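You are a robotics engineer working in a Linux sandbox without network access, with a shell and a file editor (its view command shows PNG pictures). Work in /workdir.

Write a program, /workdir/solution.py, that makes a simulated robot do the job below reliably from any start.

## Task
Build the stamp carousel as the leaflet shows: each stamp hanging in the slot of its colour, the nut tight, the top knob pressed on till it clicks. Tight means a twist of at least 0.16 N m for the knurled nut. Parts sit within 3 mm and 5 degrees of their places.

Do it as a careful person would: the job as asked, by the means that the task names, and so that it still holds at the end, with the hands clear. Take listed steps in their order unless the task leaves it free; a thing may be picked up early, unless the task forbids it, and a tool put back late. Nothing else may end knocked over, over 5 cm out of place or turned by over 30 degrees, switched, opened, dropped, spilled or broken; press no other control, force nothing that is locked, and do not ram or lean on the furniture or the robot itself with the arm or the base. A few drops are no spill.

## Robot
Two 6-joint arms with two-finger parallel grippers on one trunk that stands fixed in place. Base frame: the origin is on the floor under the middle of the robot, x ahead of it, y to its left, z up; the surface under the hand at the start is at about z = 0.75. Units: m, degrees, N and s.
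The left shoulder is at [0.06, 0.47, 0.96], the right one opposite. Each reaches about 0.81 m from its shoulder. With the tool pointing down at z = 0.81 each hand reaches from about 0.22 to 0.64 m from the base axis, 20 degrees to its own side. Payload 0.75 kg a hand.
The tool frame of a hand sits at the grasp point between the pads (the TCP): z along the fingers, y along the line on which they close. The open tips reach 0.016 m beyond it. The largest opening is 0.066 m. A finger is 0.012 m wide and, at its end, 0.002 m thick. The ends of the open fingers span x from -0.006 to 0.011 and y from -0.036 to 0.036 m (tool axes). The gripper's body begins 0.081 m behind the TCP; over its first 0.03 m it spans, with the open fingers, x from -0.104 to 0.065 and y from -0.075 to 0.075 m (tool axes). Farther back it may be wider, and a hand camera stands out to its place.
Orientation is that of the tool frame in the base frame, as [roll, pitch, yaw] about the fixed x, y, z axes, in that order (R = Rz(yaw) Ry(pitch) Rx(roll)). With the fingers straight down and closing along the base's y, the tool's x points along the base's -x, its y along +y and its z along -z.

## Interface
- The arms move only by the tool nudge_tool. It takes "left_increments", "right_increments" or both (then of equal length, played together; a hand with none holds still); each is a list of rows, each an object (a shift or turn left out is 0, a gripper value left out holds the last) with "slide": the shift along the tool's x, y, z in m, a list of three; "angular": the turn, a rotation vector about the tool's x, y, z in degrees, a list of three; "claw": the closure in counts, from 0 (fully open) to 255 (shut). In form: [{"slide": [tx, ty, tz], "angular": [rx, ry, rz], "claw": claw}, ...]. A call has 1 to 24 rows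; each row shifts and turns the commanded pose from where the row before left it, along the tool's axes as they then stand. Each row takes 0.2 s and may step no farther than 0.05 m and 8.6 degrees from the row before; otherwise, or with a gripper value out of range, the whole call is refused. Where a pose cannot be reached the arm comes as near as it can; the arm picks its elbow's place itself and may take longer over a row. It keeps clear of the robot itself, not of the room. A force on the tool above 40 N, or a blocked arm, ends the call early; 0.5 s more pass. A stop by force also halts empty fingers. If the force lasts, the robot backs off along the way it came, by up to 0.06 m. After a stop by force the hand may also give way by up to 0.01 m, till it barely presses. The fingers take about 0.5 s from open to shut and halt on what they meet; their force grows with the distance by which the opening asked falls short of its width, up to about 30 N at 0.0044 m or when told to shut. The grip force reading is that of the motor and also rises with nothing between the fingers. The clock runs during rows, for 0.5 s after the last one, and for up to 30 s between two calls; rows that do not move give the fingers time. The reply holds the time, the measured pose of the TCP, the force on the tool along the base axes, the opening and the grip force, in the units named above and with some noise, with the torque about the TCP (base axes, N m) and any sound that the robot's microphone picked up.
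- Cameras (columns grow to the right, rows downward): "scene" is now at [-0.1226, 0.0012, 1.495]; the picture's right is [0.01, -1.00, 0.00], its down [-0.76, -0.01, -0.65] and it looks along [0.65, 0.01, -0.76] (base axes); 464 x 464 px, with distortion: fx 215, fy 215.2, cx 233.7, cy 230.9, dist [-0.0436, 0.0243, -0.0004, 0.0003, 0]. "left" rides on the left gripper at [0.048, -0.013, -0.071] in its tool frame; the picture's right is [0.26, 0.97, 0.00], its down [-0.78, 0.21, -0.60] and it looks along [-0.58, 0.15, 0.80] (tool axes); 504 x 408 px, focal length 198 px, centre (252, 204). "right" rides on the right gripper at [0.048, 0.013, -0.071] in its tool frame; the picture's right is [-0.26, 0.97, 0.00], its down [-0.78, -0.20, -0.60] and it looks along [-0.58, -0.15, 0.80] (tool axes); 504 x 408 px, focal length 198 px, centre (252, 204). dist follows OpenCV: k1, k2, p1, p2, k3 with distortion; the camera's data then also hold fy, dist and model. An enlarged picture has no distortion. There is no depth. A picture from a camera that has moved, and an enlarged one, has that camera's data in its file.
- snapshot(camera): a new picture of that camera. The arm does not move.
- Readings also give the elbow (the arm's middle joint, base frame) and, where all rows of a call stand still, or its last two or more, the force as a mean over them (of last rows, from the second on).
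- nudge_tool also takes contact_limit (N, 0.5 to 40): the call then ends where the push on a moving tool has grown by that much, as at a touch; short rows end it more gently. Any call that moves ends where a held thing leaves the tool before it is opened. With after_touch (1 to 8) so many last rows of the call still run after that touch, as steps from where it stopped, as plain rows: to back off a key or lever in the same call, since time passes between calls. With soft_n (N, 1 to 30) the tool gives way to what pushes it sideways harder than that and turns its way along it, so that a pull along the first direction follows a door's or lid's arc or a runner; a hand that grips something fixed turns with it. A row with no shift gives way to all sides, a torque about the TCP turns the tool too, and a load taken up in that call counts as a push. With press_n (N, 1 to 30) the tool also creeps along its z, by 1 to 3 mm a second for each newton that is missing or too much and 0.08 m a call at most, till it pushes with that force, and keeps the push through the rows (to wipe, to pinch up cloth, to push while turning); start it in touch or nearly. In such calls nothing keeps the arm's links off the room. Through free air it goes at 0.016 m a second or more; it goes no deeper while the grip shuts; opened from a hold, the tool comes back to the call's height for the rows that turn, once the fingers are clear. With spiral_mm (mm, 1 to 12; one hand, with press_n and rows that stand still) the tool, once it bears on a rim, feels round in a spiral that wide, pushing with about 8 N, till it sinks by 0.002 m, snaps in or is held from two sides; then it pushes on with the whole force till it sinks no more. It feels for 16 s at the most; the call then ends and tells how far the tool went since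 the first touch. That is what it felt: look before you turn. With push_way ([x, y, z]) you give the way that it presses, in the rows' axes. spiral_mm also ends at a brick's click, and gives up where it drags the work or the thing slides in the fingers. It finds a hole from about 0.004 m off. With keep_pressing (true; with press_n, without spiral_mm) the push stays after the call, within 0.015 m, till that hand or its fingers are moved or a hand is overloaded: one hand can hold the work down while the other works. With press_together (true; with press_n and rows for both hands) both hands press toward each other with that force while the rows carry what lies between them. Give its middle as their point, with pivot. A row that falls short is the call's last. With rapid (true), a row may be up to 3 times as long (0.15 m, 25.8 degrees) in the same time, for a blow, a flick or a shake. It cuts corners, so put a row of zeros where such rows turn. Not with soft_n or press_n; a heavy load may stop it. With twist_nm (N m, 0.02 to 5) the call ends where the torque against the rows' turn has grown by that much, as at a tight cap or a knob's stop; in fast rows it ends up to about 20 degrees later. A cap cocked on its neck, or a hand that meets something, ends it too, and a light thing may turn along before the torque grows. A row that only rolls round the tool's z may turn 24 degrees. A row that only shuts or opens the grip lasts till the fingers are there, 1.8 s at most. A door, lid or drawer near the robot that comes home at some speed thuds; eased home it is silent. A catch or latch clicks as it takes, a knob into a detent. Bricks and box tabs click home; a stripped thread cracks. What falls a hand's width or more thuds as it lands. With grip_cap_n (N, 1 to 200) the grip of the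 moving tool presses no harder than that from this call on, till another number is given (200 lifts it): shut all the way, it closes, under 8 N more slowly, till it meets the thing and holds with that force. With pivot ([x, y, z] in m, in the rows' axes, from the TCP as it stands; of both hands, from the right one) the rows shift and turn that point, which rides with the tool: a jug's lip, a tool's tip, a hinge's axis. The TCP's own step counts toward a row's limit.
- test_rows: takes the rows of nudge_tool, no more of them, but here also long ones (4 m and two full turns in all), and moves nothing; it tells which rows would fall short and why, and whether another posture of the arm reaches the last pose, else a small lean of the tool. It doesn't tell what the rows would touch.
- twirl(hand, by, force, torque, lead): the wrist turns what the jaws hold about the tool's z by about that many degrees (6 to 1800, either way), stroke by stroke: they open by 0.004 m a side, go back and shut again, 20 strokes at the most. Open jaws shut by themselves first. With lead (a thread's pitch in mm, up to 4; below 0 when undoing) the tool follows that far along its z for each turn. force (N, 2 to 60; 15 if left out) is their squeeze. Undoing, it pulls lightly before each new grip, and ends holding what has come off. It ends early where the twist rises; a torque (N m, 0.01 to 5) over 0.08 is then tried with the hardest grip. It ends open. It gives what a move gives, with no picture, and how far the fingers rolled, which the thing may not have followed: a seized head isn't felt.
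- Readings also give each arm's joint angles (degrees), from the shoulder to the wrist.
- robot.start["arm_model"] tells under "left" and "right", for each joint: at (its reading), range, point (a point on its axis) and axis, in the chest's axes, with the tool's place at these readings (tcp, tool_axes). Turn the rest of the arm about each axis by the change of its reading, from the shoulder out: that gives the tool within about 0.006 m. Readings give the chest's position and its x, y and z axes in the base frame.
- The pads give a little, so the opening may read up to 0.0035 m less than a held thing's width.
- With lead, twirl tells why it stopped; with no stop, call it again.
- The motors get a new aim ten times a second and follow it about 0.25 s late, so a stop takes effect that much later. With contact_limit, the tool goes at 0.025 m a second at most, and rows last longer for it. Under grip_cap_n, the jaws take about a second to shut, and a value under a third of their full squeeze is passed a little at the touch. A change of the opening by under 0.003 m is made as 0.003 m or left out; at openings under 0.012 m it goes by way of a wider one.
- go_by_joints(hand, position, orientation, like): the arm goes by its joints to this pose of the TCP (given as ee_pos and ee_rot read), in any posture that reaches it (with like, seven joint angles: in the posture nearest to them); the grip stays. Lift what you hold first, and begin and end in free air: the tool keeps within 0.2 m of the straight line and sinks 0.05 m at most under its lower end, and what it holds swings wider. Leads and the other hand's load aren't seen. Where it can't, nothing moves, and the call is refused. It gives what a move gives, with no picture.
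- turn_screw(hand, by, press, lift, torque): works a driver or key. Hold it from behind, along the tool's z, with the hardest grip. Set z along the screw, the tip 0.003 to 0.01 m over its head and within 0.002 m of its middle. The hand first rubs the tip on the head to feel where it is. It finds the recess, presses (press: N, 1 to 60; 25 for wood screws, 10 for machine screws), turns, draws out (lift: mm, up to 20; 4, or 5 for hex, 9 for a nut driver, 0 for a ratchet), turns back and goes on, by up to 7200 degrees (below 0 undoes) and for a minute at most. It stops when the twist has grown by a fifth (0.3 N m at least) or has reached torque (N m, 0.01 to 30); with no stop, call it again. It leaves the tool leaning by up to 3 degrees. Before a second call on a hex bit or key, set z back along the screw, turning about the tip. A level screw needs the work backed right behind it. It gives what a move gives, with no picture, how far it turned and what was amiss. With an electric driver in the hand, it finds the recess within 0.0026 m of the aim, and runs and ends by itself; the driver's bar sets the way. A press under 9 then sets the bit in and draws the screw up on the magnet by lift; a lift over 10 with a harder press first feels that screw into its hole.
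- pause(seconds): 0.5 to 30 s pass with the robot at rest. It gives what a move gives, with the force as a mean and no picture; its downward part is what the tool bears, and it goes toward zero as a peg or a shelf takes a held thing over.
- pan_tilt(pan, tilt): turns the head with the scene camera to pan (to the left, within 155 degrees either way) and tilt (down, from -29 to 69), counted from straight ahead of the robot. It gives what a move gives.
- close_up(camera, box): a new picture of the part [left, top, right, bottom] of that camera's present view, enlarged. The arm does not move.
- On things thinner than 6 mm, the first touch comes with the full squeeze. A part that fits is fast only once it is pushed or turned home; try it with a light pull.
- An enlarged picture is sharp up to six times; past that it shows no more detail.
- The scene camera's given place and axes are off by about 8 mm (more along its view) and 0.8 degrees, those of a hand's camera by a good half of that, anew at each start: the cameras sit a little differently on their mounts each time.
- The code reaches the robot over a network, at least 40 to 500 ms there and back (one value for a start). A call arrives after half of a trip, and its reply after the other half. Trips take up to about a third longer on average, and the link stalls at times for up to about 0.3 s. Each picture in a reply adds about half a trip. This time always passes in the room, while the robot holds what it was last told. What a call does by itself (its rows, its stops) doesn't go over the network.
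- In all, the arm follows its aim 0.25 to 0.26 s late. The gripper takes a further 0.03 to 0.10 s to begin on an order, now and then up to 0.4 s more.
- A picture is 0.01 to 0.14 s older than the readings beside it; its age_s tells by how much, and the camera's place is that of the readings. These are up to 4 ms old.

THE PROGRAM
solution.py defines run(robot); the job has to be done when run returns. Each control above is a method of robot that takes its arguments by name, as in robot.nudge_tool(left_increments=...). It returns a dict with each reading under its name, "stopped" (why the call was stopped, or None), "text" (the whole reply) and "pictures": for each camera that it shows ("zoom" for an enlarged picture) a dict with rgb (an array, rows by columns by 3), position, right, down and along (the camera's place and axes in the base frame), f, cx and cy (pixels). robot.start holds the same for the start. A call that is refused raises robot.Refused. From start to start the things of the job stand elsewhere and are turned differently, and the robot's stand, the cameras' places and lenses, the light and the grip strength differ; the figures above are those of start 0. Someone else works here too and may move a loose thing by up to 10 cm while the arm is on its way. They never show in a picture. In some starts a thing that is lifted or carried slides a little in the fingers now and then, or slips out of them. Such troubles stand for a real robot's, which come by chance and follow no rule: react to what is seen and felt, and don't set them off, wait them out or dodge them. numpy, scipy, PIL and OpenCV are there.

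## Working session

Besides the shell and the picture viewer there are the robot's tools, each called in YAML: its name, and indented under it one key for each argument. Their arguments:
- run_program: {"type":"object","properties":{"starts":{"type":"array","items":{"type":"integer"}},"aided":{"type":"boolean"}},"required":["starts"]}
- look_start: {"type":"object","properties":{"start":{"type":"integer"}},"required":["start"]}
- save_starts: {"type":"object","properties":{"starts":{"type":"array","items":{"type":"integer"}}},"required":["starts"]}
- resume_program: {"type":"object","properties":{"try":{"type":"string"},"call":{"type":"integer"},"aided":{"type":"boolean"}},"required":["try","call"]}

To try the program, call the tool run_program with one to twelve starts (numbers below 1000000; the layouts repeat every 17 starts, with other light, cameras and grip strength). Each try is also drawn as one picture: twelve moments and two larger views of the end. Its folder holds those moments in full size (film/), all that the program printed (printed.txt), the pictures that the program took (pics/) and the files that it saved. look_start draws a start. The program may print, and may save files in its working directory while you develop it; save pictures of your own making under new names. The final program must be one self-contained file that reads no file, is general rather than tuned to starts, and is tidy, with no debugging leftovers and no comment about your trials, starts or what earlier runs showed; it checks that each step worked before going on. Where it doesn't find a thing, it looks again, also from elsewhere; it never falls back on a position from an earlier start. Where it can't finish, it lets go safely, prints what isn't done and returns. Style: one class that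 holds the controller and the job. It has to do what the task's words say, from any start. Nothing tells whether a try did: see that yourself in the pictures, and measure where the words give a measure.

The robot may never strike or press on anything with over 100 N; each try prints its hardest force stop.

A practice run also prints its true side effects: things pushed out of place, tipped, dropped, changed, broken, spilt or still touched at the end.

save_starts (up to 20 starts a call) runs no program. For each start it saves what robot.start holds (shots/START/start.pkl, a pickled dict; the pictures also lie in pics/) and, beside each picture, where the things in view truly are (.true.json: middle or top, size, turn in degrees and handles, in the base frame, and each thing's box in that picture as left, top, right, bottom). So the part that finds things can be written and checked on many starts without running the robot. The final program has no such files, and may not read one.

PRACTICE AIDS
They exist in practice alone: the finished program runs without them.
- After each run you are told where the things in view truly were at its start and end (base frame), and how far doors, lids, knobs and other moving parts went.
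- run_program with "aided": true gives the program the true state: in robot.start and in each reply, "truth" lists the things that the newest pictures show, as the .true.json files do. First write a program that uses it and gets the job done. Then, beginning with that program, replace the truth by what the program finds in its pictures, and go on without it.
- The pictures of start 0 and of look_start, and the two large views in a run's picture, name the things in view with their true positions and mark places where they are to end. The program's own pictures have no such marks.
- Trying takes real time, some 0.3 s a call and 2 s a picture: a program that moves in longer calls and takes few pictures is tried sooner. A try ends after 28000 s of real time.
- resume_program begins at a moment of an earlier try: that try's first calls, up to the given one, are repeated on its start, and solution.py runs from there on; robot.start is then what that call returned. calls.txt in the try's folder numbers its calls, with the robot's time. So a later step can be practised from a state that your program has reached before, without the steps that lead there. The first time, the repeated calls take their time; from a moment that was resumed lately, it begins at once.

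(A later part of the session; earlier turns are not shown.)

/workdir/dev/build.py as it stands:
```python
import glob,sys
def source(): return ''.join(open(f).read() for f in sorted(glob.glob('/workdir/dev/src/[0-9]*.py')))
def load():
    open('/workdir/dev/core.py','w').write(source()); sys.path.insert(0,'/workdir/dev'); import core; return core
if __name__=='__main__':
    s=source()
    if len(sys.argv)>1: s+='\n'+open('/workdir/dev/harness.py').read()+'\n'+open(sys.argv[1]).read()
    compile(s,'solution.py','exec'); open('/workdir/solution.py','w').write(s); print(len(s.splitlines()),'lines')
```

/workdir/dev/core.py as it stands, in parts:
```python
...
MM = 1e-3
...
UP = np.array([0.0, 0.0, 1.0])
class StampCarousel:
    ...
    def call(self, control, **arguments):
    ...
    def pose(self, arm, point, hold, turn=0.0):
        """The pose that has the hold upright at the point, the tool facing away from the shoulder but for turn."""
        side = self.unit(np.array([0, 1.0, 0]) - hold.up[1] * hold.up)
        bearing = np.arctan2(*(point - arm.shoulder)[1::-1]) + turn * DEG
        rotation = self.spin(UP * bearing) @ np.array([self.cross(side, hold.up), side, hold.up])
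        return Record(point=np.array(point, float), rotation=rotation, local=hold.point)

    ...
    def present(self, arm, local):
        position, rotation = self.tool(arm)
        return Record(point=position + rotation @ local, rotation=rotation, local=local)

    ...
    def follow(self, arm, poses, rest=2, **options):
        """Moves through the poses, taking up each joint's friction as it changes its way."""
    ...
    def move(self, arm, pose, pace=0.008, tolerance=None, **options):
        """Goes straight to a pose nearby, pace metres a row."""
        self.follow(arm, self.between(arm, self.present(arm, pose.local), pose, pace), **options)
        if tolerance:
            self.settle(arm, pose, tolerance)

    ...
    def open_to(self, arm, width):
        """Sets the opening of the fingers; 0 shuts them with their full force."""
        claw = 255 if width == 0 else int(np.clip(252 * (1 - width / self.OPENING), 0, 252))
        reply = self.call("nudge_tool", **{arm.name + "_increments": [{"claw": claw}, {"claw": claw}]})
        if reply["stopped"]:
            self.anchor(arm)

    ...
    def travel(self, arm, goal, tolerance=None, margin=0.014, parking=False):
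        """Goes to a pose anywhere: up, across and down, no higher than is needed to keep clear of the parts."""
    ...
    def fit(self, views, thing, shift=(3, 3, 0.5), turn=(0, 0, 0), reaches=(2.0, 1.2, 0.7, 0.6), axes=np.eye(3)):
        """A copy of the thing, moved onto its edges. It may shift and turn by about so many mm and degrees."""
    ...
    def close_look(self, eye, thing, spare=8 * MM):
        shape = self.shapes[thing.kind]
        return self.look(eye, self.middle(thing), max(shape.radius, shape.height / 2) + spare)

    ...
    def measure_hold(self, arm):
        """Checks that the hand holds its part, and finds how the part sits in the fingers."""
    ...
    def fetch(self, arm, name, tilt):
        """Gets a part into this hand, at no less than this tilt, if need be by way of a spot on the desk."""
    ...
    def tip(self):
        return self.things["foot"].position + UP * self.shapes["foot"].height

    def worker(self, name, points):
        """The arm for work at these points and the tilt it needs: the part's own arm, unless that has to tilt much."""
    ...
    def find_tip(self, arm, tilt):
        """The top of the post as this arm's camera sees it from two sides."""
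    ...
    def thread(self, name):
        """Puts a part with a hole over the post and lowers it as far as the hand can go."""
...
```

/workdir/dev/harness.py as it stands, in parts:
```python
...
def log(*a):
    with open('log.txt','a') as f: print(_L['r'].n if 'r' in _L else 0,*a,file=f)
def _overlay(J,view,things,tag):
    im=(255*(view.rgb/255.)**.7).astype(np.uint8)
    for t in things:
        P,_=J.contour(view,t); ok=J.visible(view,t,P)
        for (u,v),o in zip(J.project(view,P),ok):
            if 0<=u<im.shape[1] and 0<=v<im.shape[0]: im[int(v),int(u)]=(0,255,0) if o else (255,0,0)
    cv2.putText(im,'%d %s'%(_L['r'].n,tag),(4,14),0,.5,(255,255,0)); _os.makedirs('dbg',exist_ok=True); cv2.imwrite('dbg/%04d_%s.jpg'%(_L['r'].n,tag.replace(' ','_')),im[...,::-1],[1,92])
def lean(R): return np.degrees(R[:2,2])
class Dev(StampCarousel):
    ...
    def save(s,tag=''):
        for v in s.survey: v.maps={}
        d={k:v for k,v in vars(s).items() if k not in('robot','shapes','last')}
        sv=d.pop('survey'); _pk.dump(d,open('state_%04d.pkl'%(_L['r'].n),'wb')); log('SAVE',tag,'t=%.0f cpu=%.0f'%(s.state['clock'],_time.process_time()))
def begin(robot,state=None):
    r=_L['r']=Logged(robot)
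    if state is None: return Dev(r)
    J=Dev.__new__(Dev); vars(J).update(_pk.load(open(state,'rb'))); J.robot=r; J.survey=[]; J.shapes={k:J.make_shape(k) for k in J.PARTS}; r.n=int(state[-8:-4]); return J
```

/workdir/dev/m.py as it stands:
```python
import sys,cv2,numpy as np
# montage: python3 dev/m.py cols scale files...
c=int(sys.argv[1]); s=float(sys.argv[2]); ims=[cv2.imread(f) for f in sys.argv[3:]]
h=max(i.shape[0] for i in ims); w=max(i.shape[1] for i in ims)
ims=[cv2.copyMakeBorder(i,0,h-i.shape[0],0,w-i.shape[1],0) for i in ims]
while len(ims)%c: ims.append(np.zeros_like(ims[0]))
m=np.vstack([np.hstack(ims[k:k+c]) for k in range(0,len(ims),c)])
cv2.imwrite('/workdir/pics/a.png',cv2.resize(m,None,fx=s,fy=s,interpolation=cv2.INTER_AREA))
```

View /workdir/pics/a.png

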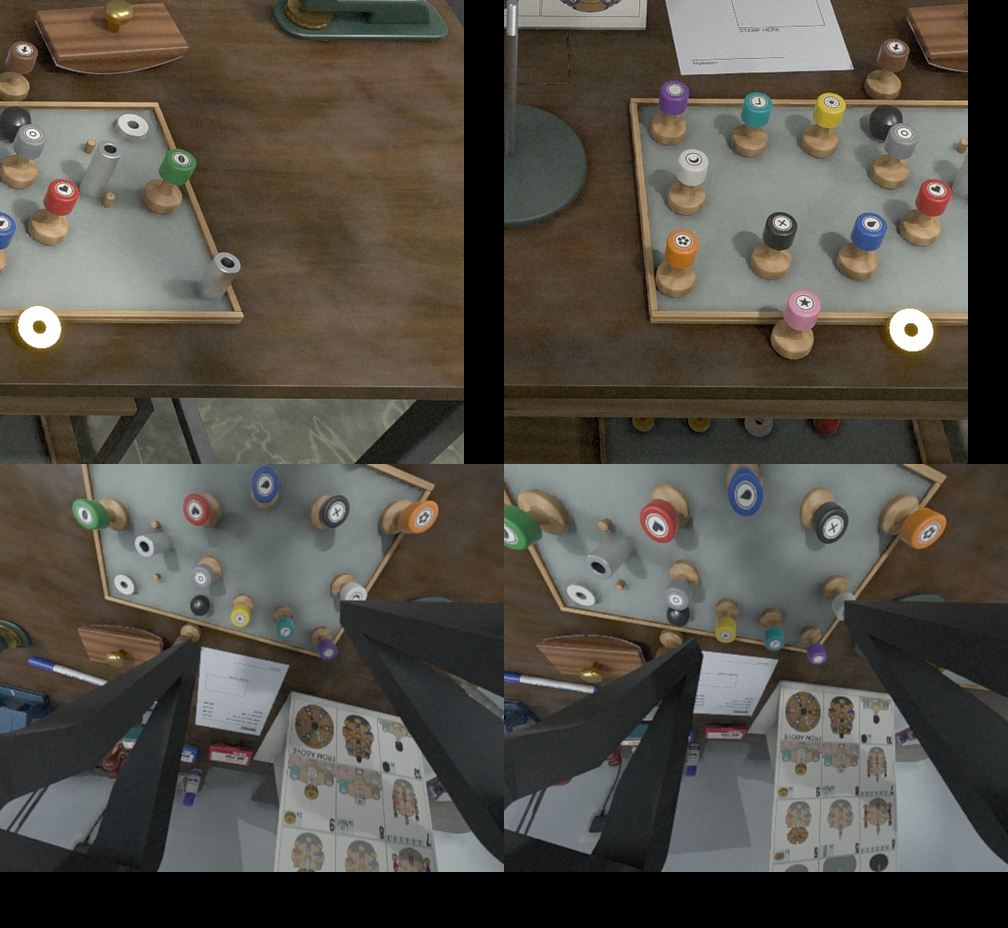

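```bash
cd /workdir; cat > dev/e5.py <<'E'
def run(robot):
    J=begin(robot,'/workdir/runs/016_start33/state_0152.pkl')
    J.things['large disc'].position[2]=.804
    log({n:(t.position/MM,round(getattr(t,'merit',0),2)) for n,t in J.things.items() if t.kind!='stamp'})
    try:
        for name in ('long sleeve','small disc','washer'): J.thread(name); J.save(name)
        arm,tilt=J.worker('nut',lambda arm:[J.tip()+UP*8*MM])
        J.tip_=tip=J.find_tip(arm,tilt)
        J.fetch(arm,'nut',tilt)
        J.travel(arm,J.pose(arm,tip+UP*8*MM,arm.held),margin=.012)
        J.measure_hold(arm)
        J.move(arm,J.pose(arm,tip+UP*3*MM,arm.held),pace=4*MM,tolerance=.4*MM)
        J.save('nut')
    except RuntimeError as e: print(e); log(_tb.format_exc())
E
python3 dev/build.py dev/e5.py
```

```text
1381 lines
```

resume_program:
  try: "016_start33"
  call: 152
  aided: false

```text
start 33: the program ran to its end; ended at 658 s after 175 calls; force stops 0; side effects: car nut is still touched; picture: runs/018_start33/film.png
truly, at the start (base frame, m): carousel foot middle [0.418, 0.103, 0.839], turned 128.0 degrees; short sleeve middle [0.47, -0.123, 0.768], turned 30.0 degrees; large slotted disc middle [0.386, 0.449, 0.764], turned -88.0 degrees; knob stamp middle [0.355, -0.213, 0.781], turned -90.0 degrees; knob stamp middle [0.297, -0.045, 0.781], turned -53.0 degrees; knob stamp middle [0.395, -0.149, 0.781], turned -91.0 degrees; knob stamp middle [0.237, -0.003, 0.776], turned -112.0 degrees; knob stamp middle [0.297, -0.213, 0.781], turned 58.0 degrees; knob stamp middle [0.413, -0.045, 0.781], turned 95.0 degrees; long sleeve middle [0.32, -0.263, 0.78], turned 146.0 degrees; small slotted disc middle [0.392, 0.282, 0.764], turned -88.0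 degrees; knob stamp middle [0.297, -0.157, 0.781], turned -90.0 degrees; knob stamp middle [0.413, -0.101, 0.781], turned -53.0 degrees; knob stamp middle [0.355, -0.045, 0.781], turned -16.0 degrees; knob stamp middle [0.413, -0.213, 0.781], turned 21.0 degrees; knob stamp middle [0.357, -0.314, 0.781], turned -82.0 degrees
truly, at the end (base frame, m): carousel foot middle [0.418, 0.103, 0.839], turned 128.0 degrees; short sleeve middle [0.417, 0.103, 0.786], turned 65.0 degrees; large slotted disc middle [0.418, 0.103, 0.814], turned -129.0 degrees; knob stamp middle [0.355, -0.211, 0.781], turned -91.0 degrees; knob stamp middle [0.298, -0.043, 0.781], turned -53.0 degrees; knob stamp middle [0.395, -0.148, 0.781], turned -92.0 degrees; knob stamp middle [0.237, -0.003, 0.776], turned -112.0 degrees; knob stamp middle [0.297, -0.211, 0.781], turned 57.0 degrees; knob stamp middle [0.414, -0.044, 0.781], turned 95.0 degrees; small slotted disc middle [0.417, 0.103, 0.884], turned -104.0 degrees; knob stamp middle [0.297, -0.155, 0.781], turned -91.0 degrees; knob stamp middle [0.413, -0.1, 0.781], turned -53.0 degrees; knob stamp middle [0.356, -0.043, 0.781], turned -16.0 degrees; knob stamp middle [0.413, -0.212, 0.781], turned 21.0 degrees; knob stamp middle [0.355, -0.312, 0.781], turned -87.0 degrees; knob stamp middle [0.297, -0.099, 0.781], turned 95.0 degrees
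```

```bash
cd /workdir; grep -v settle runs/018_start33/log.txt | cut -c1-330 | head -70
```

```text
152 {'large disc': (array([417.9, 105.8, 804. ]), 0), 'small disc': (array([390.5, 283.7, 754.9]), 0), 'foot': (array([417.9, 105.8, 750.2]), 0), 'long sleeve': (array([ 320. , -260.4,  755. ]), np.float64(0.72)), 'short sleeve': (array([417.9, 105.8, 758.2]), np.float64(0.51)), 'washer': (array([ 314.4, -297.6,  755. ]), np.flo
156 confirm foot q0.62 [-1.6 -1.1  0.1] [-0. -0.] yaw 0.0
158 PICK right long sleeve 0 [ 320.  -260.4  755. ]
161 confirm long sleeve q0.69 [-0.   0.1  0. ] [-0. -0.] yaw 0.0
165   move [ 320.3 -260.7  775. ] [-0.4  0.3  0.2] F [-1.3  0.1 -9.2]
166 hold right long sleeve q0.66 w15.8 [ 1.7  0.3 50.2] d [-0.3  0.3  2.1] [-0.1  1.4 -0. ]
168 hold right long sleeve q0.90 w15.8 [ 2.5  0.4 47.8] d [ 0.7  0.2 -2.3] [ 0.2 -1.6  0. ]
169   move [317.9  30.  748.5] [-1.4 -0.6 -1.5] F [-11.4 -23.2   2.6]
172   move [320.   31.4 783.7] [-0.4 -0.6  2.5] F [-0.6 -2.  -8.4]
172 PICK left long sleeve 0 [320.   31.4 750. ]
178 confirm long sleeve q0.96 [0.2 0.4 0.1] [-0. -0.] yaw 0.0
184   move [320.   31.6 770.1] [ 0.1 -0.   2.2] F [-0.8  1.9 -8.5]
185 hold left long sleeve q0.84 w16.8 [ 2.3  0.3 48.4] d [-0.8  0.3 -1.1] [-0.3 -0.2 -0. ]
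187 hold left long sleeve q0.74 w16.8 [ 2.   0.4 49.2] d [-0.3  0.1  0.8] [ 0.   0.2 -0. ]
196   move [416.3 104.7 921.3] [ 0.5  0.4 -0.6] F [ 10.7 -11.2   4.5]
197   move [415.8 104.3 825. ] [-1.  -0.5 -0.3] F [-0.6  1.2  3.4]
200   move [416.7 104.9 909.2] [0.2 0.7 1.8] F [-0.2  1.6 -8.4]
200 SAVE long sleeve t=406 cpu=2
204 confirm foot q0.60 [-1.5 -1.2 -0.1] [-0. -0.] yaw 0.0
204 PICK left small disc 0 [390.5 283.7 754.9]
207 confirm small disc q0.87 [ 0.6 -0.1 -0. ] [-0. -0.] yaw 0.0
218   move [391.6 284.5 774.9] [ 0.7 -0.6  1.5] F [-1.   2.1 -8.7]
219 hold left small disc q0.71 w28.8 [ 2.   0.1 24.7] d [-1.2  0.1 -0.7] [ 0.  -0.7 -0. ]
221 hold left small disc q0.76 w28.8 [ 1.9  0.2 24.9] d [-0.1  0.1  0.2] [-0.3 -0.2 -0. ]
230   move [416.4 104.6 921.1] [ 0.2 -0.4  2.5] F [ 15.  -13.7   2.4]
231   move [416.1 105.  875. ] [ 0.2  0.2 -0.2] F [ 0.7 -0.2  3.9]
234   move [416.3 105.2 939.4] [ 0.5 -0.1  1.8] F [-1.   1.  -8.1]
234 SAVE small disc t=468 cpu=3
238 confirm foot q0.74 [-1.6 -1.1 -0.2] [-0. -0.] yaw 0.0
240 PICK right washer 0 [ 314.4 -297.6  755. ]
243 confirm washer q0.92 [-0.2 -0.   0.1] [-0.  0.] yaw 0.0
247   move [ 314.6 -298.1  775.1] [0.4 0.1 0. ] F [-0.5 -0.4 -9.6]
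248 hold right washer q0.64 w22.7 [ 2.8  0.3 18.7] d [0.1 0.3 0.3] [ 0.  -1.5  0. ]
250 hold right washer q0.84 w22.7 [ 3.1  0.5 18.2] d [ 0.3  0.1 -0.5] [-0.1  0.4 -0. ]
251   move [277.9  50.  748.5] [-0.6  0.6 -1.5] F [2.1 4.5 6.3]
254   move [278.1  47.9 769.9] [-0.2 -0.3  0.6] F [-0.5 -1.4 -7.3]
254 PICK left washer 0 [278.1  47.9 750. ]
260 confirm washer q0.98 [1.1 2.  0.3] [-0.  0.] yaw 0.0
271   move [283.7  52.2 770.3] [ 0.9 -0.4  2.4] F [-0.5  1.8 -8. ]
272 hold left washer q0.85 w22.9 [ 2.4  0.  18. ] d [-0.6  0.  -1. ] [-0.  -1.2 -0. ]
274 hold left washer q0.61 w22.9 [ 2.4  0.1 18. ] d [-0.   0.  -0.1] [-0.1 -0.2 -0. ]
283   move [416.3 104.7 921. ] [0.  0.1 0.6] F [-4.2  3.3  0.8]
284   move [416.3 104.6 894.8] [ 0.1 -0.5 -0.6] F [ 4.3 -3.5  8. ]
287   move [415.9 105.1 950.2] [-0.   1.4  0.1] F [  9.6 -10.9  -0.8]
287 SAVE washer t=575 cpu=4
291 confirm foot q0.54 [-1.7 -1.1 -0.2] [-0. -0.] yaw 0.0
293 PICK right nut 0 [ 237.2 -330.   750. ]
296 confirm nut q0.73 [ 1.6  1.8 -0.3] [-0. -0.] yaw 0.0
300   move [ 238.8 -328.2  769.7] [-0.3  0.3  1.3] F [ -1.4  -1.3 -12. ]
301 hold right nut q0.45 w29.4 [ 2.3  0.5 19.5] d [-0.2  0.5 -1. ] [ 0.  -0.7  0. ]
304 hold right nut q0.46 w29.4 [ 5.6  1.5 19.1] d [ 3.4  1.1 -0.4] [ 0.  -1.3  0. ]
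305   move [257.9  70.  748.5] [-0.8  0.4 -2. ] F [ -9.2 -28.7   3.2]
308   move [258.9  68.8 773.3] [-0.1 -0.2  0.1] F [ 0.3  2.6 -8.4]
308 PICK left nut 0 [258.9  68.8 750. ]
314 confirm nut q0.92 [ 5.7  4.8 -0.5] [ 0. -0.] yaw 0.0
320   move [264.1  73.4 769.5] [ 1.1 -1.1  3.1] F [-1.5  1.5 -8.8]
321 hold left nut q0.79 w28.3 [ 1.1  0.1 19.7] d [-0.6  0.1 -0.3] [ 0.1 -1.6 -0. ]
323 hold left nut q0.66 w28.3 [ 0.1  0.  21.3] d [-1.  -0.1  1.6] [ 0.2 -0.3  0. ]
327 SAVE nut t=658 cpu=5
```

```bash
cd /workdir; awk '$1>=243 && $1<=330' runs/018_start33/log.txt | cut -c1-150 | grep -E "settle|TEXT"; D=runs/018_start33/dbg; python3 dev/m.py 4 0.62 $D/0243* $D/0248* $D/0260* $D/0272* $D/0296* $D/0301* $D/0304* $D/0314* $D/0321* $D/0323* $D/0291_confirm0* $D/0274*
```

```text
244   settle [ 0.1  0.6 -1.2] -> [ 0.1  0.6 -1.2] 0
245   settle [-0.7  0.2 -1.1] -> [-0.7  0.2 -1.1] 0
261   settle [ 0.7  0.6 -0.4] -> [ 0.7  0.6 -0.4] 0
269   settle [ 0.8  0.6 -1.7] -> [ 0.6  0.6 -1.6] 7
282   settle [ 0.6  1.1 -2.7] -> [ 0.2  0.2 -0.5] 7
297   settle [ 0.5 -0.6 -0.7] -> [ 0.5 -0.6 -0.7] 0
298   settle [ 0.1 -0.3 -0.3] -> [ 0.1 -0.3 -0.3] 0
315   settle [ 0.7 -0.1  1.5] -> [ 0.7 -0.1  1.5] 0
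318   settle [ 1.2 -1.8  0.7] -> [ 0.7 -0.1  0.7] 2
327   settle [ 0.6 -1.   0.9] -> [ 0.  -0.   0.5] 3
```

View /workdir/pics/a.png

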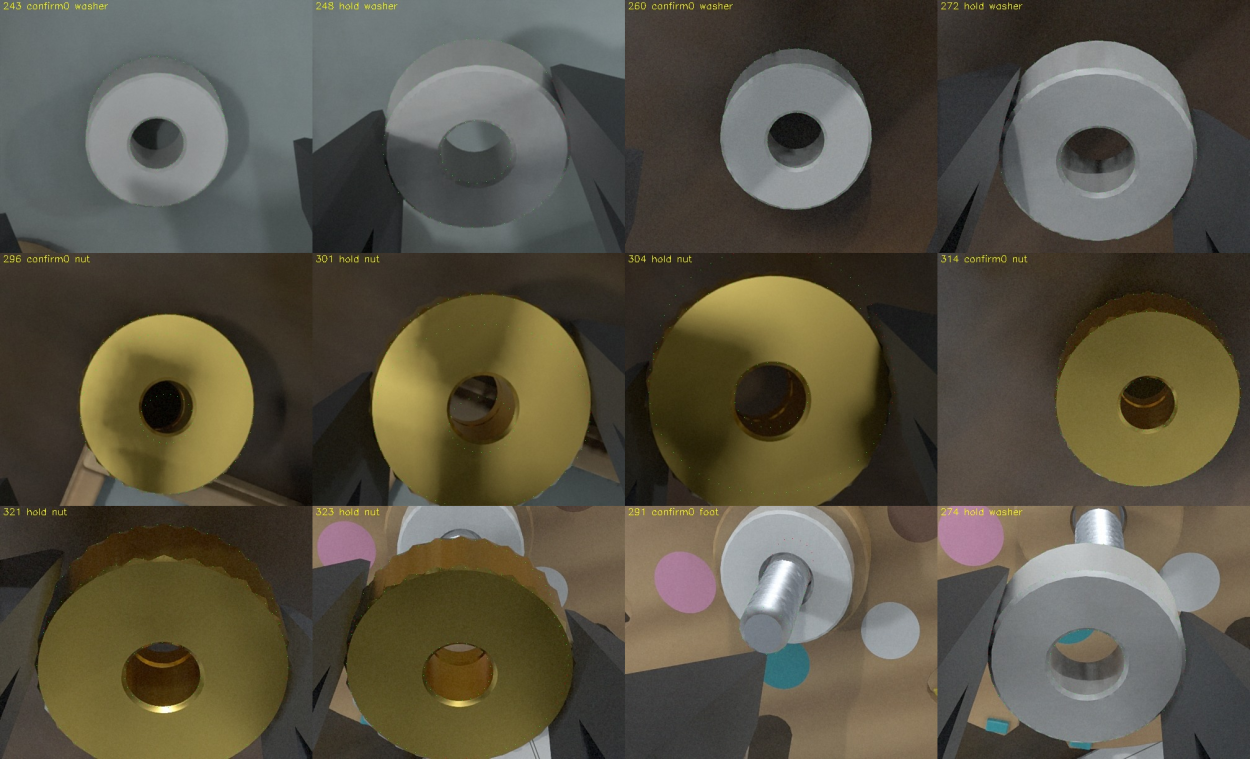

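```bash
cd /workdir; cat > dev/e6.py <<'E'
def rep(J,arm,tag,local):
    p=J.present(arm,local); log(tag,(p.point-J.tip_)/MM,'lean',np.degrees((p.rotation@J.up_)[:2]),'roll %.1f'%np.degrees(arm.q[5]),'w %.1f'%(arm.width/MM),'F',np.array(J.state[arm.name+'_ft_force']),'T',np.array(J.state[arm.name+'_torque'])*100,J.state['stopped'])
def run(robot):
    J=begin(robot,'/workdir/runs/018_start33/state_0327.pkl')
    arm=J.left; tip=J.tip_; local=arm.held.point; J.up_=arm.held.up
    for dz in (0,-3,-6,-9):
        J.move(arm,J.pose(arm,tip+UP*dz*MM,arm.held),pace=1.5*MM); rep(J,arm,'down %d'%dz,local)
    _overlay(J,J.close_look(arm,arm.held.thing),[arm.held.thing],'down')
    nut=arm.held.thing; arm.held=None
    for k in range(5):
        r=J.call('twirl',hand='left',by=720 if k else 360,lead=1.25,force=15,torque=.2)
        rep(J,arm,'twirl',local)
        v=J.close_look(arm,nut); g=J.fit([v],nut,(1,1,4),(1,1,0),(3,2,1.2,.7,.5)); nut=g; log('nut',(g.position-tip)/MM,g.quality,lean(g.rotation)); _overlay(J,v,[g],'twirl')
E
python3 dev/build.py dev/e6.py
```

```text
1380 lines
```

resume_program:
  try: "018_start33"
  call: 327
  aided: false

```text
start 33: the program ran to its end; ended at 884 s after 15 calls; force stops 0; side effects: car nut is still touched; picture: runs/019_start33/film.png
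truly, at the start (base frame, m): carousel foot middle [0.418, 0.103, 0.839], turned 128.0 degrees; short sleeve middle [0.47, -0.123, 0.768], turned 30.0 degrees; large slotted disc middle [0.386, 0.449, 0.764], turned -88.0 degrees; knob stamp middle [0.355, -0.213, 0.781], turned -90.0 degrees; knob stamp middle [0.297, -0.045, 0.781], turned -53.0 degrees; knob stamp middle [0.395, -0.149, 0.781], turned -91.0 degrees; knob stamp middle [0.237, -0.003, 0.776], turned -112.0 degrees; knob stamp middle [0.297, -0.213, 0.781], turned 58.0 degrees; knob stamp middle [0.413, -0.045, 0.781], turned 95.0 degrees; long sleeve middle [0.32, -0.263, 0.78], turned 146.0 degrees; small slotted disc middle [0.392, 0.282, 0.764], turned -88.0 degrees; knob stamp middle [0.297, -0.157, 0.781], turned -90.0 degrees; knob stamp middle [0.413, -0.101, 0.781], turned -53.0 degrees; knob stamp middle [0.355, -0.045, 0.781], turned -16.0 degrees; knob stamp middle [0.413, -0.213, 0.781], turned 21.0 degrees; knob stamp middle [0.357, -0.314, 0.781], turned -82.0 degrees
truly, at the end (base frame, m): carousel foot middle [0.411, 0.104, 0.839], turned 124.0 degrees; large slotted disc middle [0.411, 0.103, 0.814], turned -134.0 degrees; knob stamp middle [0.355, -0.211, 0.781], turned -91.0 degrees; knob stamp middle [0.298, -0.043, 0.781], turned -53.0 degrees; knob stamp middle [0.395, -0.148, 0.781], turned -92.0 degrees; knob stamp middle [0.237, -0.003, 0.776], turned -112.0 degrees; knob stamp middle [0.297, -0.211, 0.781], turned 57.0 degrees; knob stamp middle [0.414, -0.044, 0.781], turned 95.0 degrees; small slotted disc middle [0.411, 0.104, 0.884], turned 79.0 degrees; knob stamp middle [0.297, -0.155, 0.781], turned -91.0 degrees; knob stamp middle [0.413, -0.1, 0.781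], turned -53.0 degrees; knob stamp middle [0.356, -0.043, 0.781], turned -16.0 degrees; knob stamp middle [0.413, -0.212, 0.781], turned 21.0 degrees; knob stamp middle [0.355, -0.312, 0.781], turned -87.0 degrees; knob stamp middle [0.297, -0.099, 0.781], turned 95.0 degrees; thrust collar middle [0.411, 0.104, 0.898], turned 53.0 degrees
```

```bash
cd /workdir; cat runs/019_start33/log.txt | cut -c1-400 | head -50;  D=runs/019_start33/dbg; python3 dev/m.py 3 0.7 $D/*
```

```text
328   move [416.2 104.7 928. ] [ 0.3 -0.6  1.2] F [ 16.7 -17.2   2.3]
328 down 0 [-0.3  0.6 -1.2] lean [ 0.1 -0.2] roll -0.6 w 28.3 F [ 16.7 -17.2   2.3] T [17. 32.  1.] None
329   move [416.2 104.7 925. ] [ 0.2 -0.7 -1.3] F [ 13.7 -13.1  11.7]
329 down -3 [-0.2  0.7 -1.7] lean [-0.  -0.1] roll -0.6 w 28.3 F [ 13.7 -13.1  11.7] T [21. 31.  1.] None
330   move [416.2 104.7 922. ] [ 0.1 -0.9 -3.8] F [-1.4  1.7  9.7]
330 down -6 [-0.1  0.9 -2.2] lean [-0.2 -0.2] roll -0.5 w 28.3 F [-1.4  1.7  9.7] T [9. 9. 1.] None
331   move [416.2 104.7 919. ] [-0.1 -0.8 -6.4] F [ 6.2 -4.7 15.7]
331 down -9 [ 0.1  0.8 -2.6] lean [-0.2 -0.1] roll -0.4 w 28.3 F [ 6.2 -4.7 15.7] T [27. 32.  3.] None
333 TEXT twirl ['fingers rolled: 153.0', 'strokes: 5', 'stopped: the arm has no room for the strokes']
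333 twirl [ -3.2   1.7 -17.9] lean [ 3.3 -3.7] roll -159.6 w 29.2 F [ 4.3 -4.7  3.5] T [30. 10.  5.] the arm has no room for the strokes
334 nut [ 0.4  0.5 -2.8] 0.34378612 [-0.2 -0.1]
335 TEXT twirl ['fingers rolled: 212.0', 'strokes: 5']
335 twirl [ -5.    1.8 -43.8] lean [ 2.3 -3.5] roll -150.2 w 65.5 F [ 8.7 -8.   1.1] T [-15.  -1.   4.] None
336 nut [ 0.5  0.5 -3.9] 0.07269017 [-0.1 -0.1]
337 TEXT twirl ['stopped: the force on the tool changed by as much as was asked; the commanded pose is now the measured one', 'fingers rolled: 73.0', 'strokes: 3']
337 twirl [ -7.6   1.9 -28.7] lean [ 2.2 -5.1] roll -164.9 w 65.9 F [-8.7  9.7 -4.8] T [-30. -18.  -1.] the force on the tool changed by as much as was asked; the commanded pose is now the measured one
338 nut [ 0.6  0.5 -4.7] 0.28727627 [-0.  -0.2]
339 TEXT twirl ['fingers rolled: 3.0', 'strokes: 3', 'stopped: the arm has no room for the strokes']
339 twirl [ -7.1   2.4 -28. ] lean [ 1.7 -5.8] roll -166.4 w 26.7 F [  9.4 -10.7   4.3] T [30. 23.  0.] the arm has no room for the strokes
340 nut [ 0.4  0.6 -4.7] 0.48709902 [ 0.  -0.2]
341 TEXT twirl ['fingers rolled: 3.0', 'strokes: 3', 'stopped: the arm has no room for the strokes']
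341 twirl [ -6.6   1.9 -27.3] lean [ 1.  -6.3] roll -175.3 w 26.2 F [1.1 0.9 0.6] T [-8.  9. -1.] the arm has no room for the strokes
342 nut [ 0.4  0.1 -5.8] 0.39615542 [ 0.  -0.4]
```

View /workdir/pics/a.png

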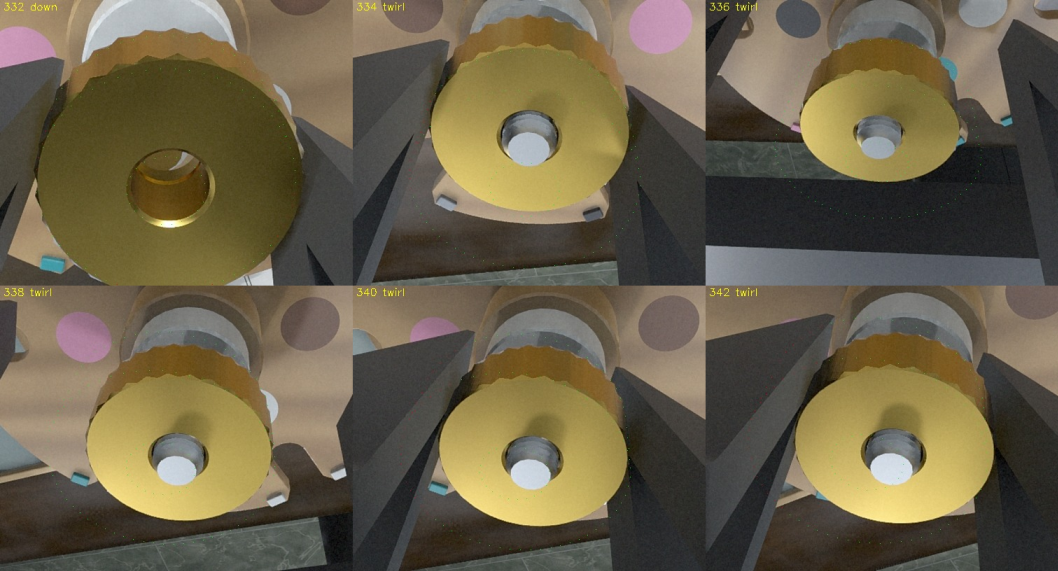

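```bash
cd /workdir; cat > dev/e6.py <<'E'
def rep(J,arm,tag,local):
    p=J.present(arm,local); log(tag,(p.point-J.tip_)/MM,'lean',np.degrees((p.rotation@J.up_)[:2]),'roll %.1f'%np.degrees(arm.q[5]),'w %.1f'%(arm.width/MM),'F',np.array(J.state[arm.name+'_ft_force']),'T',np.array(J.state[arm.name+'_torque'])*100,J.state['stopped'])
def run(robot):
    J=begin(robot,'/workdir/runs/018_start33/state_0327.pkl')
    arm=J.left; tip=J.tip_; hold=arm.held; local=arm.held.point; J.up_=arm.held.up
    z=3
    for dz in (-6,-12,-18,-24,-28):
        J.follow(arm,[J.pose(arm,tip+UP*h*MM,hold,t) for h,t in zip(np.linspace(z,dz,8),(6,12,6,0,-6,-12,-6,0))]); z=dz; rep(J,arm,'down %d'%dz,local)
    nut=J.measure_hold(arm); log('nut',(nut.position-tip)/MM)
    J.save('on')
    def sweep(a,b,z0,z1,step=8):
        n=int(abs(b-a)/step)+2
        J.follow(arm,[J.pose(arm,np.r_[tip[:2],h],hold,t) for h,t in zip(np.linspace(z0,z1,n),np.linspace(a,b,n))][1:],rest=3)
    z=nut.position[2]; A=80
    sweep(0,-A,z-3*MM,z-3*MM); rep(J,arm,'turn',local); arm.held=None
    try:
      for k in range(18):
        J.follow(arm,[J.present(arm,local)],rest=1)
        J.open_to(arm,.042); sweep(-A,A,z,z); rep(J,arm,'back',local)
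        v=J.close_look(arm,nut); nut=J.fit([v],nut,(1,1,3),(1,1,0),(2,1.2,.7,.5)); log('NUT',(nut.position-tip)/MM,nut.quality,lean(nut.rotation)); _overlay(J,v,[nut],'twirl'); z=nut.position[2]
        J.open_to(arm,0); rep(J,arm,'shut',local)
        sweep(A,-A,z-1*MM,z-2*MM); rep(J,arm,'turn',local)
        if abs(J.state['left_torque'][2])>.2: break
    except RuntimeError as e: log(e)
    J.save('end')
E
python3 dev/build.py dev/e6.py
```

```text
1392 lines
```

resume_program:
  try: "018_start33"
  call: 327
  aided: false

```text
start 33: the program ran to its end; ended at 1016 s after 151 calls; force stops 0; side effects: car nut is still touched; picture: runs/020_start33/film.png
truly, at the start (base frame, m): carousel foot middle [0.418, 0.103, 0.839], turned 128.0 degrees; short sleeve middle [0.47, -0.123, 0.768], turned 30.0 degrees; large slotted disc middle [0.386, 0.449, 0.764], turned -88.0 degrees; knob stamp middle [0.355, -0.213, 0.781], turned -90.0 degrees; knob stamp middle [0.297, -0.045, 0.781], turned -53.0 degrees; knob stamp middle [0.395, -0.149, 0.781], turned -91.0 degrees; knob stamp middle [0.237, -0.003, 0.776], turned -112.0 degrees; knob stamp middle [0.297, -0.213, 0.781], turned 58.0 degrees; knob stamp middle [0.413, -0.045, 0.781], turned 95.0 degrees; long sleeve middle [0.32, -0.263, 0.78], turned 146.0 degrees; small slotted disc middle [0.392, 0.282, 0.764], turned -88.0 degrees; knob stamp middle [0.297, -0.157, 0.781], turned -90.0 degrees; knob stamp middle [0.413, -0.101, 0.781], turned -53.0 degrees; knob stamp middle [0.355, -0.045, 0.781], turned -16.0 degrees; knob stamp middle [0.413, -0.213, 0.781], turned 21.0 degrees; knob stamp middle [0.357, -0.314, 0.781], turned -82.0 degrees
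truly, at the end (base frame, m): carousel foot middle [0.412, 0.106, 0.839], turned 111.0 degrees; large slotted disc middle [0.412, 0.105, 0.814], turned -145.0 degrees; knob stamp middle [0.355, -0.211, 0.781], turned -91.0 degrees; knob stamp middle [0.298, -0.043, 0.781], turned -53.0 degrees; knob stamp middle [0.395, -0.148, 0.781], turned -92.0 degrees; knob stamp middle [0.237, -0.003, 0.776], turned -112.0 degrees; knob stamp middle [0.297, -0.211, 0.781], turned 57.0 degrees; knob stamp middle [0.414, -0.044, 0.781], turned 95.0 degrees; small slotted disc middle [0.411, 0.106, 0.884], turned -119.0 degrees; knob stamp middle [0.297, -0.155, 0.781], turned -91.0 degrees; knob stamp middle [0.413, -0.1, 0.781], turned -53.0 degrees; knob stamp middle [0.356, -0.043, 0.781], turned -16.0 degrees; knob stamp middle [0.413, -0.212, 0.781], turned 21.0 degrees; knob stamp middle [0.355, -0.312, 0.781], turned -87.0 degrees; knob stamp middle [0.297, -0.099, 0.781], turned 95.0 degrees; thrust collar middle [0.411, 0.106, 0.898], turned -145.0 degrees
```

```bash
cd /workdir; cat runs/020_start33/log.txt | cut -c1-200 | grep -v shut | head -70
```

```text
328 down -6 [ 0.6  0.4 -2.5] lean [-0.3 -0.2] roll -0.7 w 28.3 F [ 5.4 -6.1 13.4] T [33. 20. -2.] None
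329 down -12 [  0.6  -0.8 -10.9] lean [-0.4 -0.1] roll -0.5 w 28.3 F [-0.5  0.7  4.4] T [22.  8. -1.] None
330 down -18 [  1.1  -1.2 -18.6] lean [-0.3  0.1] roll -0.7 w 28.3 F [ 4.2 -4.4  7.9] T [26. 21. -4.] None
331 down -24 [  0.6  -1.1 -19.1] lean [-0.5  0.3] roll -0.9 w 28.3 F [ 6.2 -6.9 14.9] T [34. 24. -8.] None
332 down -28 [  0.6  -1.3 -19.2] lean [-0.7  0.6] roll -2.1 w 28.3 F [-14.4  14.8   5.9] T [ -8. -30. -40.] None
333 hold left nut q0.71 w28.3 [ 1.4  0.1 18.8] d [ 1.2  0.1 -2.5] [0.  0.9 0. ]
333 nut [  0.1  -0.3 -17.1]
333 SAVE on t=673 cpu=0
334 turn [ -2.1  -1.6 -19.3] lean [0.3 0.9] roll -79.5 w 28.3 F [ 14.8 -16.6   2.6] T [29.  8.  1.] None
338 back [ -1.    0.5 -20.6] lean [-0.5 -0.9] roll 78.6 w 42.2 F [ 12.1 -12.9  -0.2] T [ 11.   0. -10.] None
339 NUT [ -0.5   0.4 -16.5] 0.68386716 [-0.4 -0.2]
342 turn [ -1.7  -0.3 -21.1] lean [0.3 0.7] roll -79.9 w 29.0 F [ 11.3 -11.2   0.4] T [18. -8.  3.] None
346 back [ -2.    2.4 -22.2] lean [-0.4 -0.9] roll 78.6 w 42.8 F [-1.8  0.  -5.2] T [-14. -30.  -4.] None
347 NUT [ -0.6   0.7 -17.5] 0.71663046 [-0.3  0.1]
350 turn [ -1.6  -0.  -21.8] lean [0.2 0.8] roll -79.4 w 28.6 F [ 15.1 -14.2   1.7] T [50. 46.  7.] None
354 back [ -1.8   1.2 -23.3] lean [-0.5 -0.8] roll 78.7 w 42.4 F [ 8.3 -9.3 -3.8] T [-16.  -1.  -2.] None
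355 NUT [ -0.8   0.8 -17.8] 0.69016933 [-0.3  0.4]
358 turn [ -1.1   0.7 -23.6] lean [0.1 0.5] roll -79.3 w 28.1 F [ 15.8 -14.4   0.9] T [27. 45.  6.] None
362 back [ -2.2   0.8 -24. ] lean [-0.8 -0.7] roll 79.0 w 42.0 F [ 16.4 -16.6   0.9] T [21. 26. -5.] None
363 NUT [ -0.8   1.1 -18.5] 0.650731 [-0.4  0.5]
366 turn [ -1.3   1.3 -24.6] lean [0.1 0.4] roll -79.4 w 28.8 F [ 8.8 -8.9  0. ] T [14. 10.  5.] None
370 back [ -2.4   0.2 -25. ] lean [-0.6 -0.8] roll 79.0 w 42.6 F [ 14.4 -14.7   0.3] T [-2.  8. -2.] None
371 NUT [ -1.    1.3 -18.6] 0.6357405 [-0.4  0.8]
374 turn [ -1.    1.6 -25.6] lean [0.2 0.2] roll -79.2 w 28.6 F [ 8.5 -5.8 -0.2] T [-10.  -6.   7.] None
378 back [ -2.2   1.3 -25.8] lean [-0.6 -0.8] roll 79.0 w 42.6 F [ 14.7 -14.2  -0.3] T [-1. 15.  1.] None
379 NUT [ -1.3   1.  -19.5] 0.66836745 [-0.7  0.6]
382 turn [ -1.5   0.8 -26.2] lean [0.2 0.5] roll -79.3 w 28.1 F [10.4 -9.7 -0.4] T [15. 10.  7.] None
386 back [ -3.8   1.3 -27.8] lean [-0.6 -1. ] roll 78.9 w 42.0 F [ 15.2 -15.8   0.2] T [22. 13. -5.] None
387 NUT [ -1.2   1.1 -19.8] 0.6514263 [-0.6  0.7]
390 turn [ -1.3   2.1 -29.2] lean [0.3 0.2] roll -79.2 w 27.3 F [ 8.2 -6.  -0.3] T [ -6. -21.   4.] None
394 back [ -3.    0.4 -28. ] lean [-0.7 -0.8] roll 79.1 w 42.2 F [ 15.4 -15.    0.2] T [12. 25. -2.] None
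395 NUT [ -1.4   1.5 -20.4] 0.6690421 [-0.7  0.7]
398 turn [ -1.3   1.9 -29.5] lean [0.  0.4] roll -79.2 w 27.3 F [ 15.6 -14.9  -0.2] T [27.  8.  2.] None
402 back [ -3.    0.4 -28.1] lean [-0.7 -1. ] roll 79.2 w 42.2 F [ 13.6 -14.6  -0.7] T [12.  2. -3.] None
403 NUT [ -1.5   1.2 -20.9] 0.7052377 [-0.8  0.7]
406 turn [ -1.3   1.5 -28.8] lean [0.1 0.3] roll -78.8 w 28.1 F [ 15.1 -12.2   0.3] T [16. 18. 11.] None
410 back [ -3.8   0.7 -29.5] lean [-0.7 -0.8] roll 79.1 w 42.0 F [ 8.6 -9.3 -2.1] T [ -5. -14.  -4.] None
411 NUT [ -1.4   1.  -21.5] 0.6583799 [-0.9  0.7]
414 turn [ -1.    2.3 -31.4] lean [-0.1  0.3] roll -79.0 w 26.5 F [ 17.9 -15.7  -0.1] T [32. 13.  3.] None
418 back [ -4.4   0.6 -30.2] lean [-0.7 -1. ] roll 78.9 w 42.4 F [  9.3 -10.4  -1.9] T [  0. -10.  -4.] None
419 NUT [ -0.9   1.7 -21.8] 0.6191598 [-0.7  1. ]
422 turn [ -2.    1.8 -33.8] lean [0.2 0.4] roll -79.1 w 26.0 F [ 17.8 -16.3  -1.3] T [27.  9.  7.] None
426 back [ -5.3   1.1 -31.3] lean [-0.8 -1. ] roll 79.4 w 42.8 F [ 15.5 -15.4   0.3] T [13. 26. -3.] None
427 NUT [ -0.9   1.8 -21.3] 0.06174464 [-0.8  0.9]
430 turn [ -4.1   0.3 -32.9] lean [0.  0.7] roll -78.9 w 26.9 F [ 13.7 -14.8  -0.3] T [24. 13.  0.] None
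434 back [ -5.8   0.7 -32. ] lean [-0.7 -0.8] roll 79.5 w 42.6 F [ 16.1 -16.4   0.4] T [18. 22. -5.] None
435 NUT [ -1.    1.8 -20.5] 0.07342826 [-0.8  0.9]
438 turn [ -4.4   1.3 -33.3] lean [0.  0.4] roll -78.5 w 27.1 F [ 16.9 -16.6   0.2] T [28. 19.  8.] None
442 back [ -5.9   1.2 -30.6] lean [-0.7 -0.8] roll 79.5 w 42.0 F [ 7.7 -7.5 -3.4] T [-8.  2. -2.] None
443 NUT [ -0.9   2.  -19.8] 0.0795252 [-0.8  0.9]
446 turn [ -5.5   0.8 -30.6] lean [0.2 0.6] roll -78.6 w 28.1 F [ 14.6 -16.1  -0.2] T [40. 20. 11.] None
450 back [ -6.    0.8 -29.6] lean [-0.9 -0.6] roll 79.4 w 42.0 F [ 11.7 -12.9  -0.1] T [16. 25. -1.] None
451 NUT [ -0.8   2.  -19.9] 0.11842038 [-0.8  1. ]
454 turn [ -7.1  -0.5 -29.7] lean [0.1 0.8] roll -78.4 w 28.1 F [  9.8 -10.8   0.2] T [22. -4. 18.] None
458 back [ -6.6   0.3 -30.4] lean [-0.7 -0.8] roll 79.4 w 42.0 F [ 13.  -14.1  -1.2] T [27. 14. -8.] None
459 NUT [ -0.9   2.  -19.4] 0.1058251 [-0.8  1. ]
462 turn [ -6.4   0.4 -30.4] lean [0.  0.6] roll -77.9 w 28.1 F [ 11.9 -10.4  -0.4] T [13.  9. 19.] None
466 back [ -7.8   0.4 -30.2] lean [-0.8 -0.7] roll 79.5 w 42.0 F [ 15.  -15.4   0.4] T [25. 14. -7.] None
467 NUT [ -1.1   2.3 -19.7] 0.09729461 [-0.9  1.1]
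470 turn [ -8.    0.4 -30.6] lean [0.  0.6] roll -77.9 w 28.1 F [ 11.3 -11.4   0.3] T [14.  2. 19.] None
474 back [ -7.4   1.1 -30.7] lean [-0.7 -0.7] roll 79.7 w 42.0 F [ 15.9 -15.6   0. ] T [15. 28. -4.] None
475 NUT [ -1.    2.1 -19.9] 0.12672794 [-0.8  1.2]
478 turn [ -8.1   0.1 -31.1] lean [0. 1.] roll -77.7 w 28.1 F [ 14.2 -14.9   0. ] T [28. 29. 27.] None
478 SAVE end t=1015 cpu=2
```

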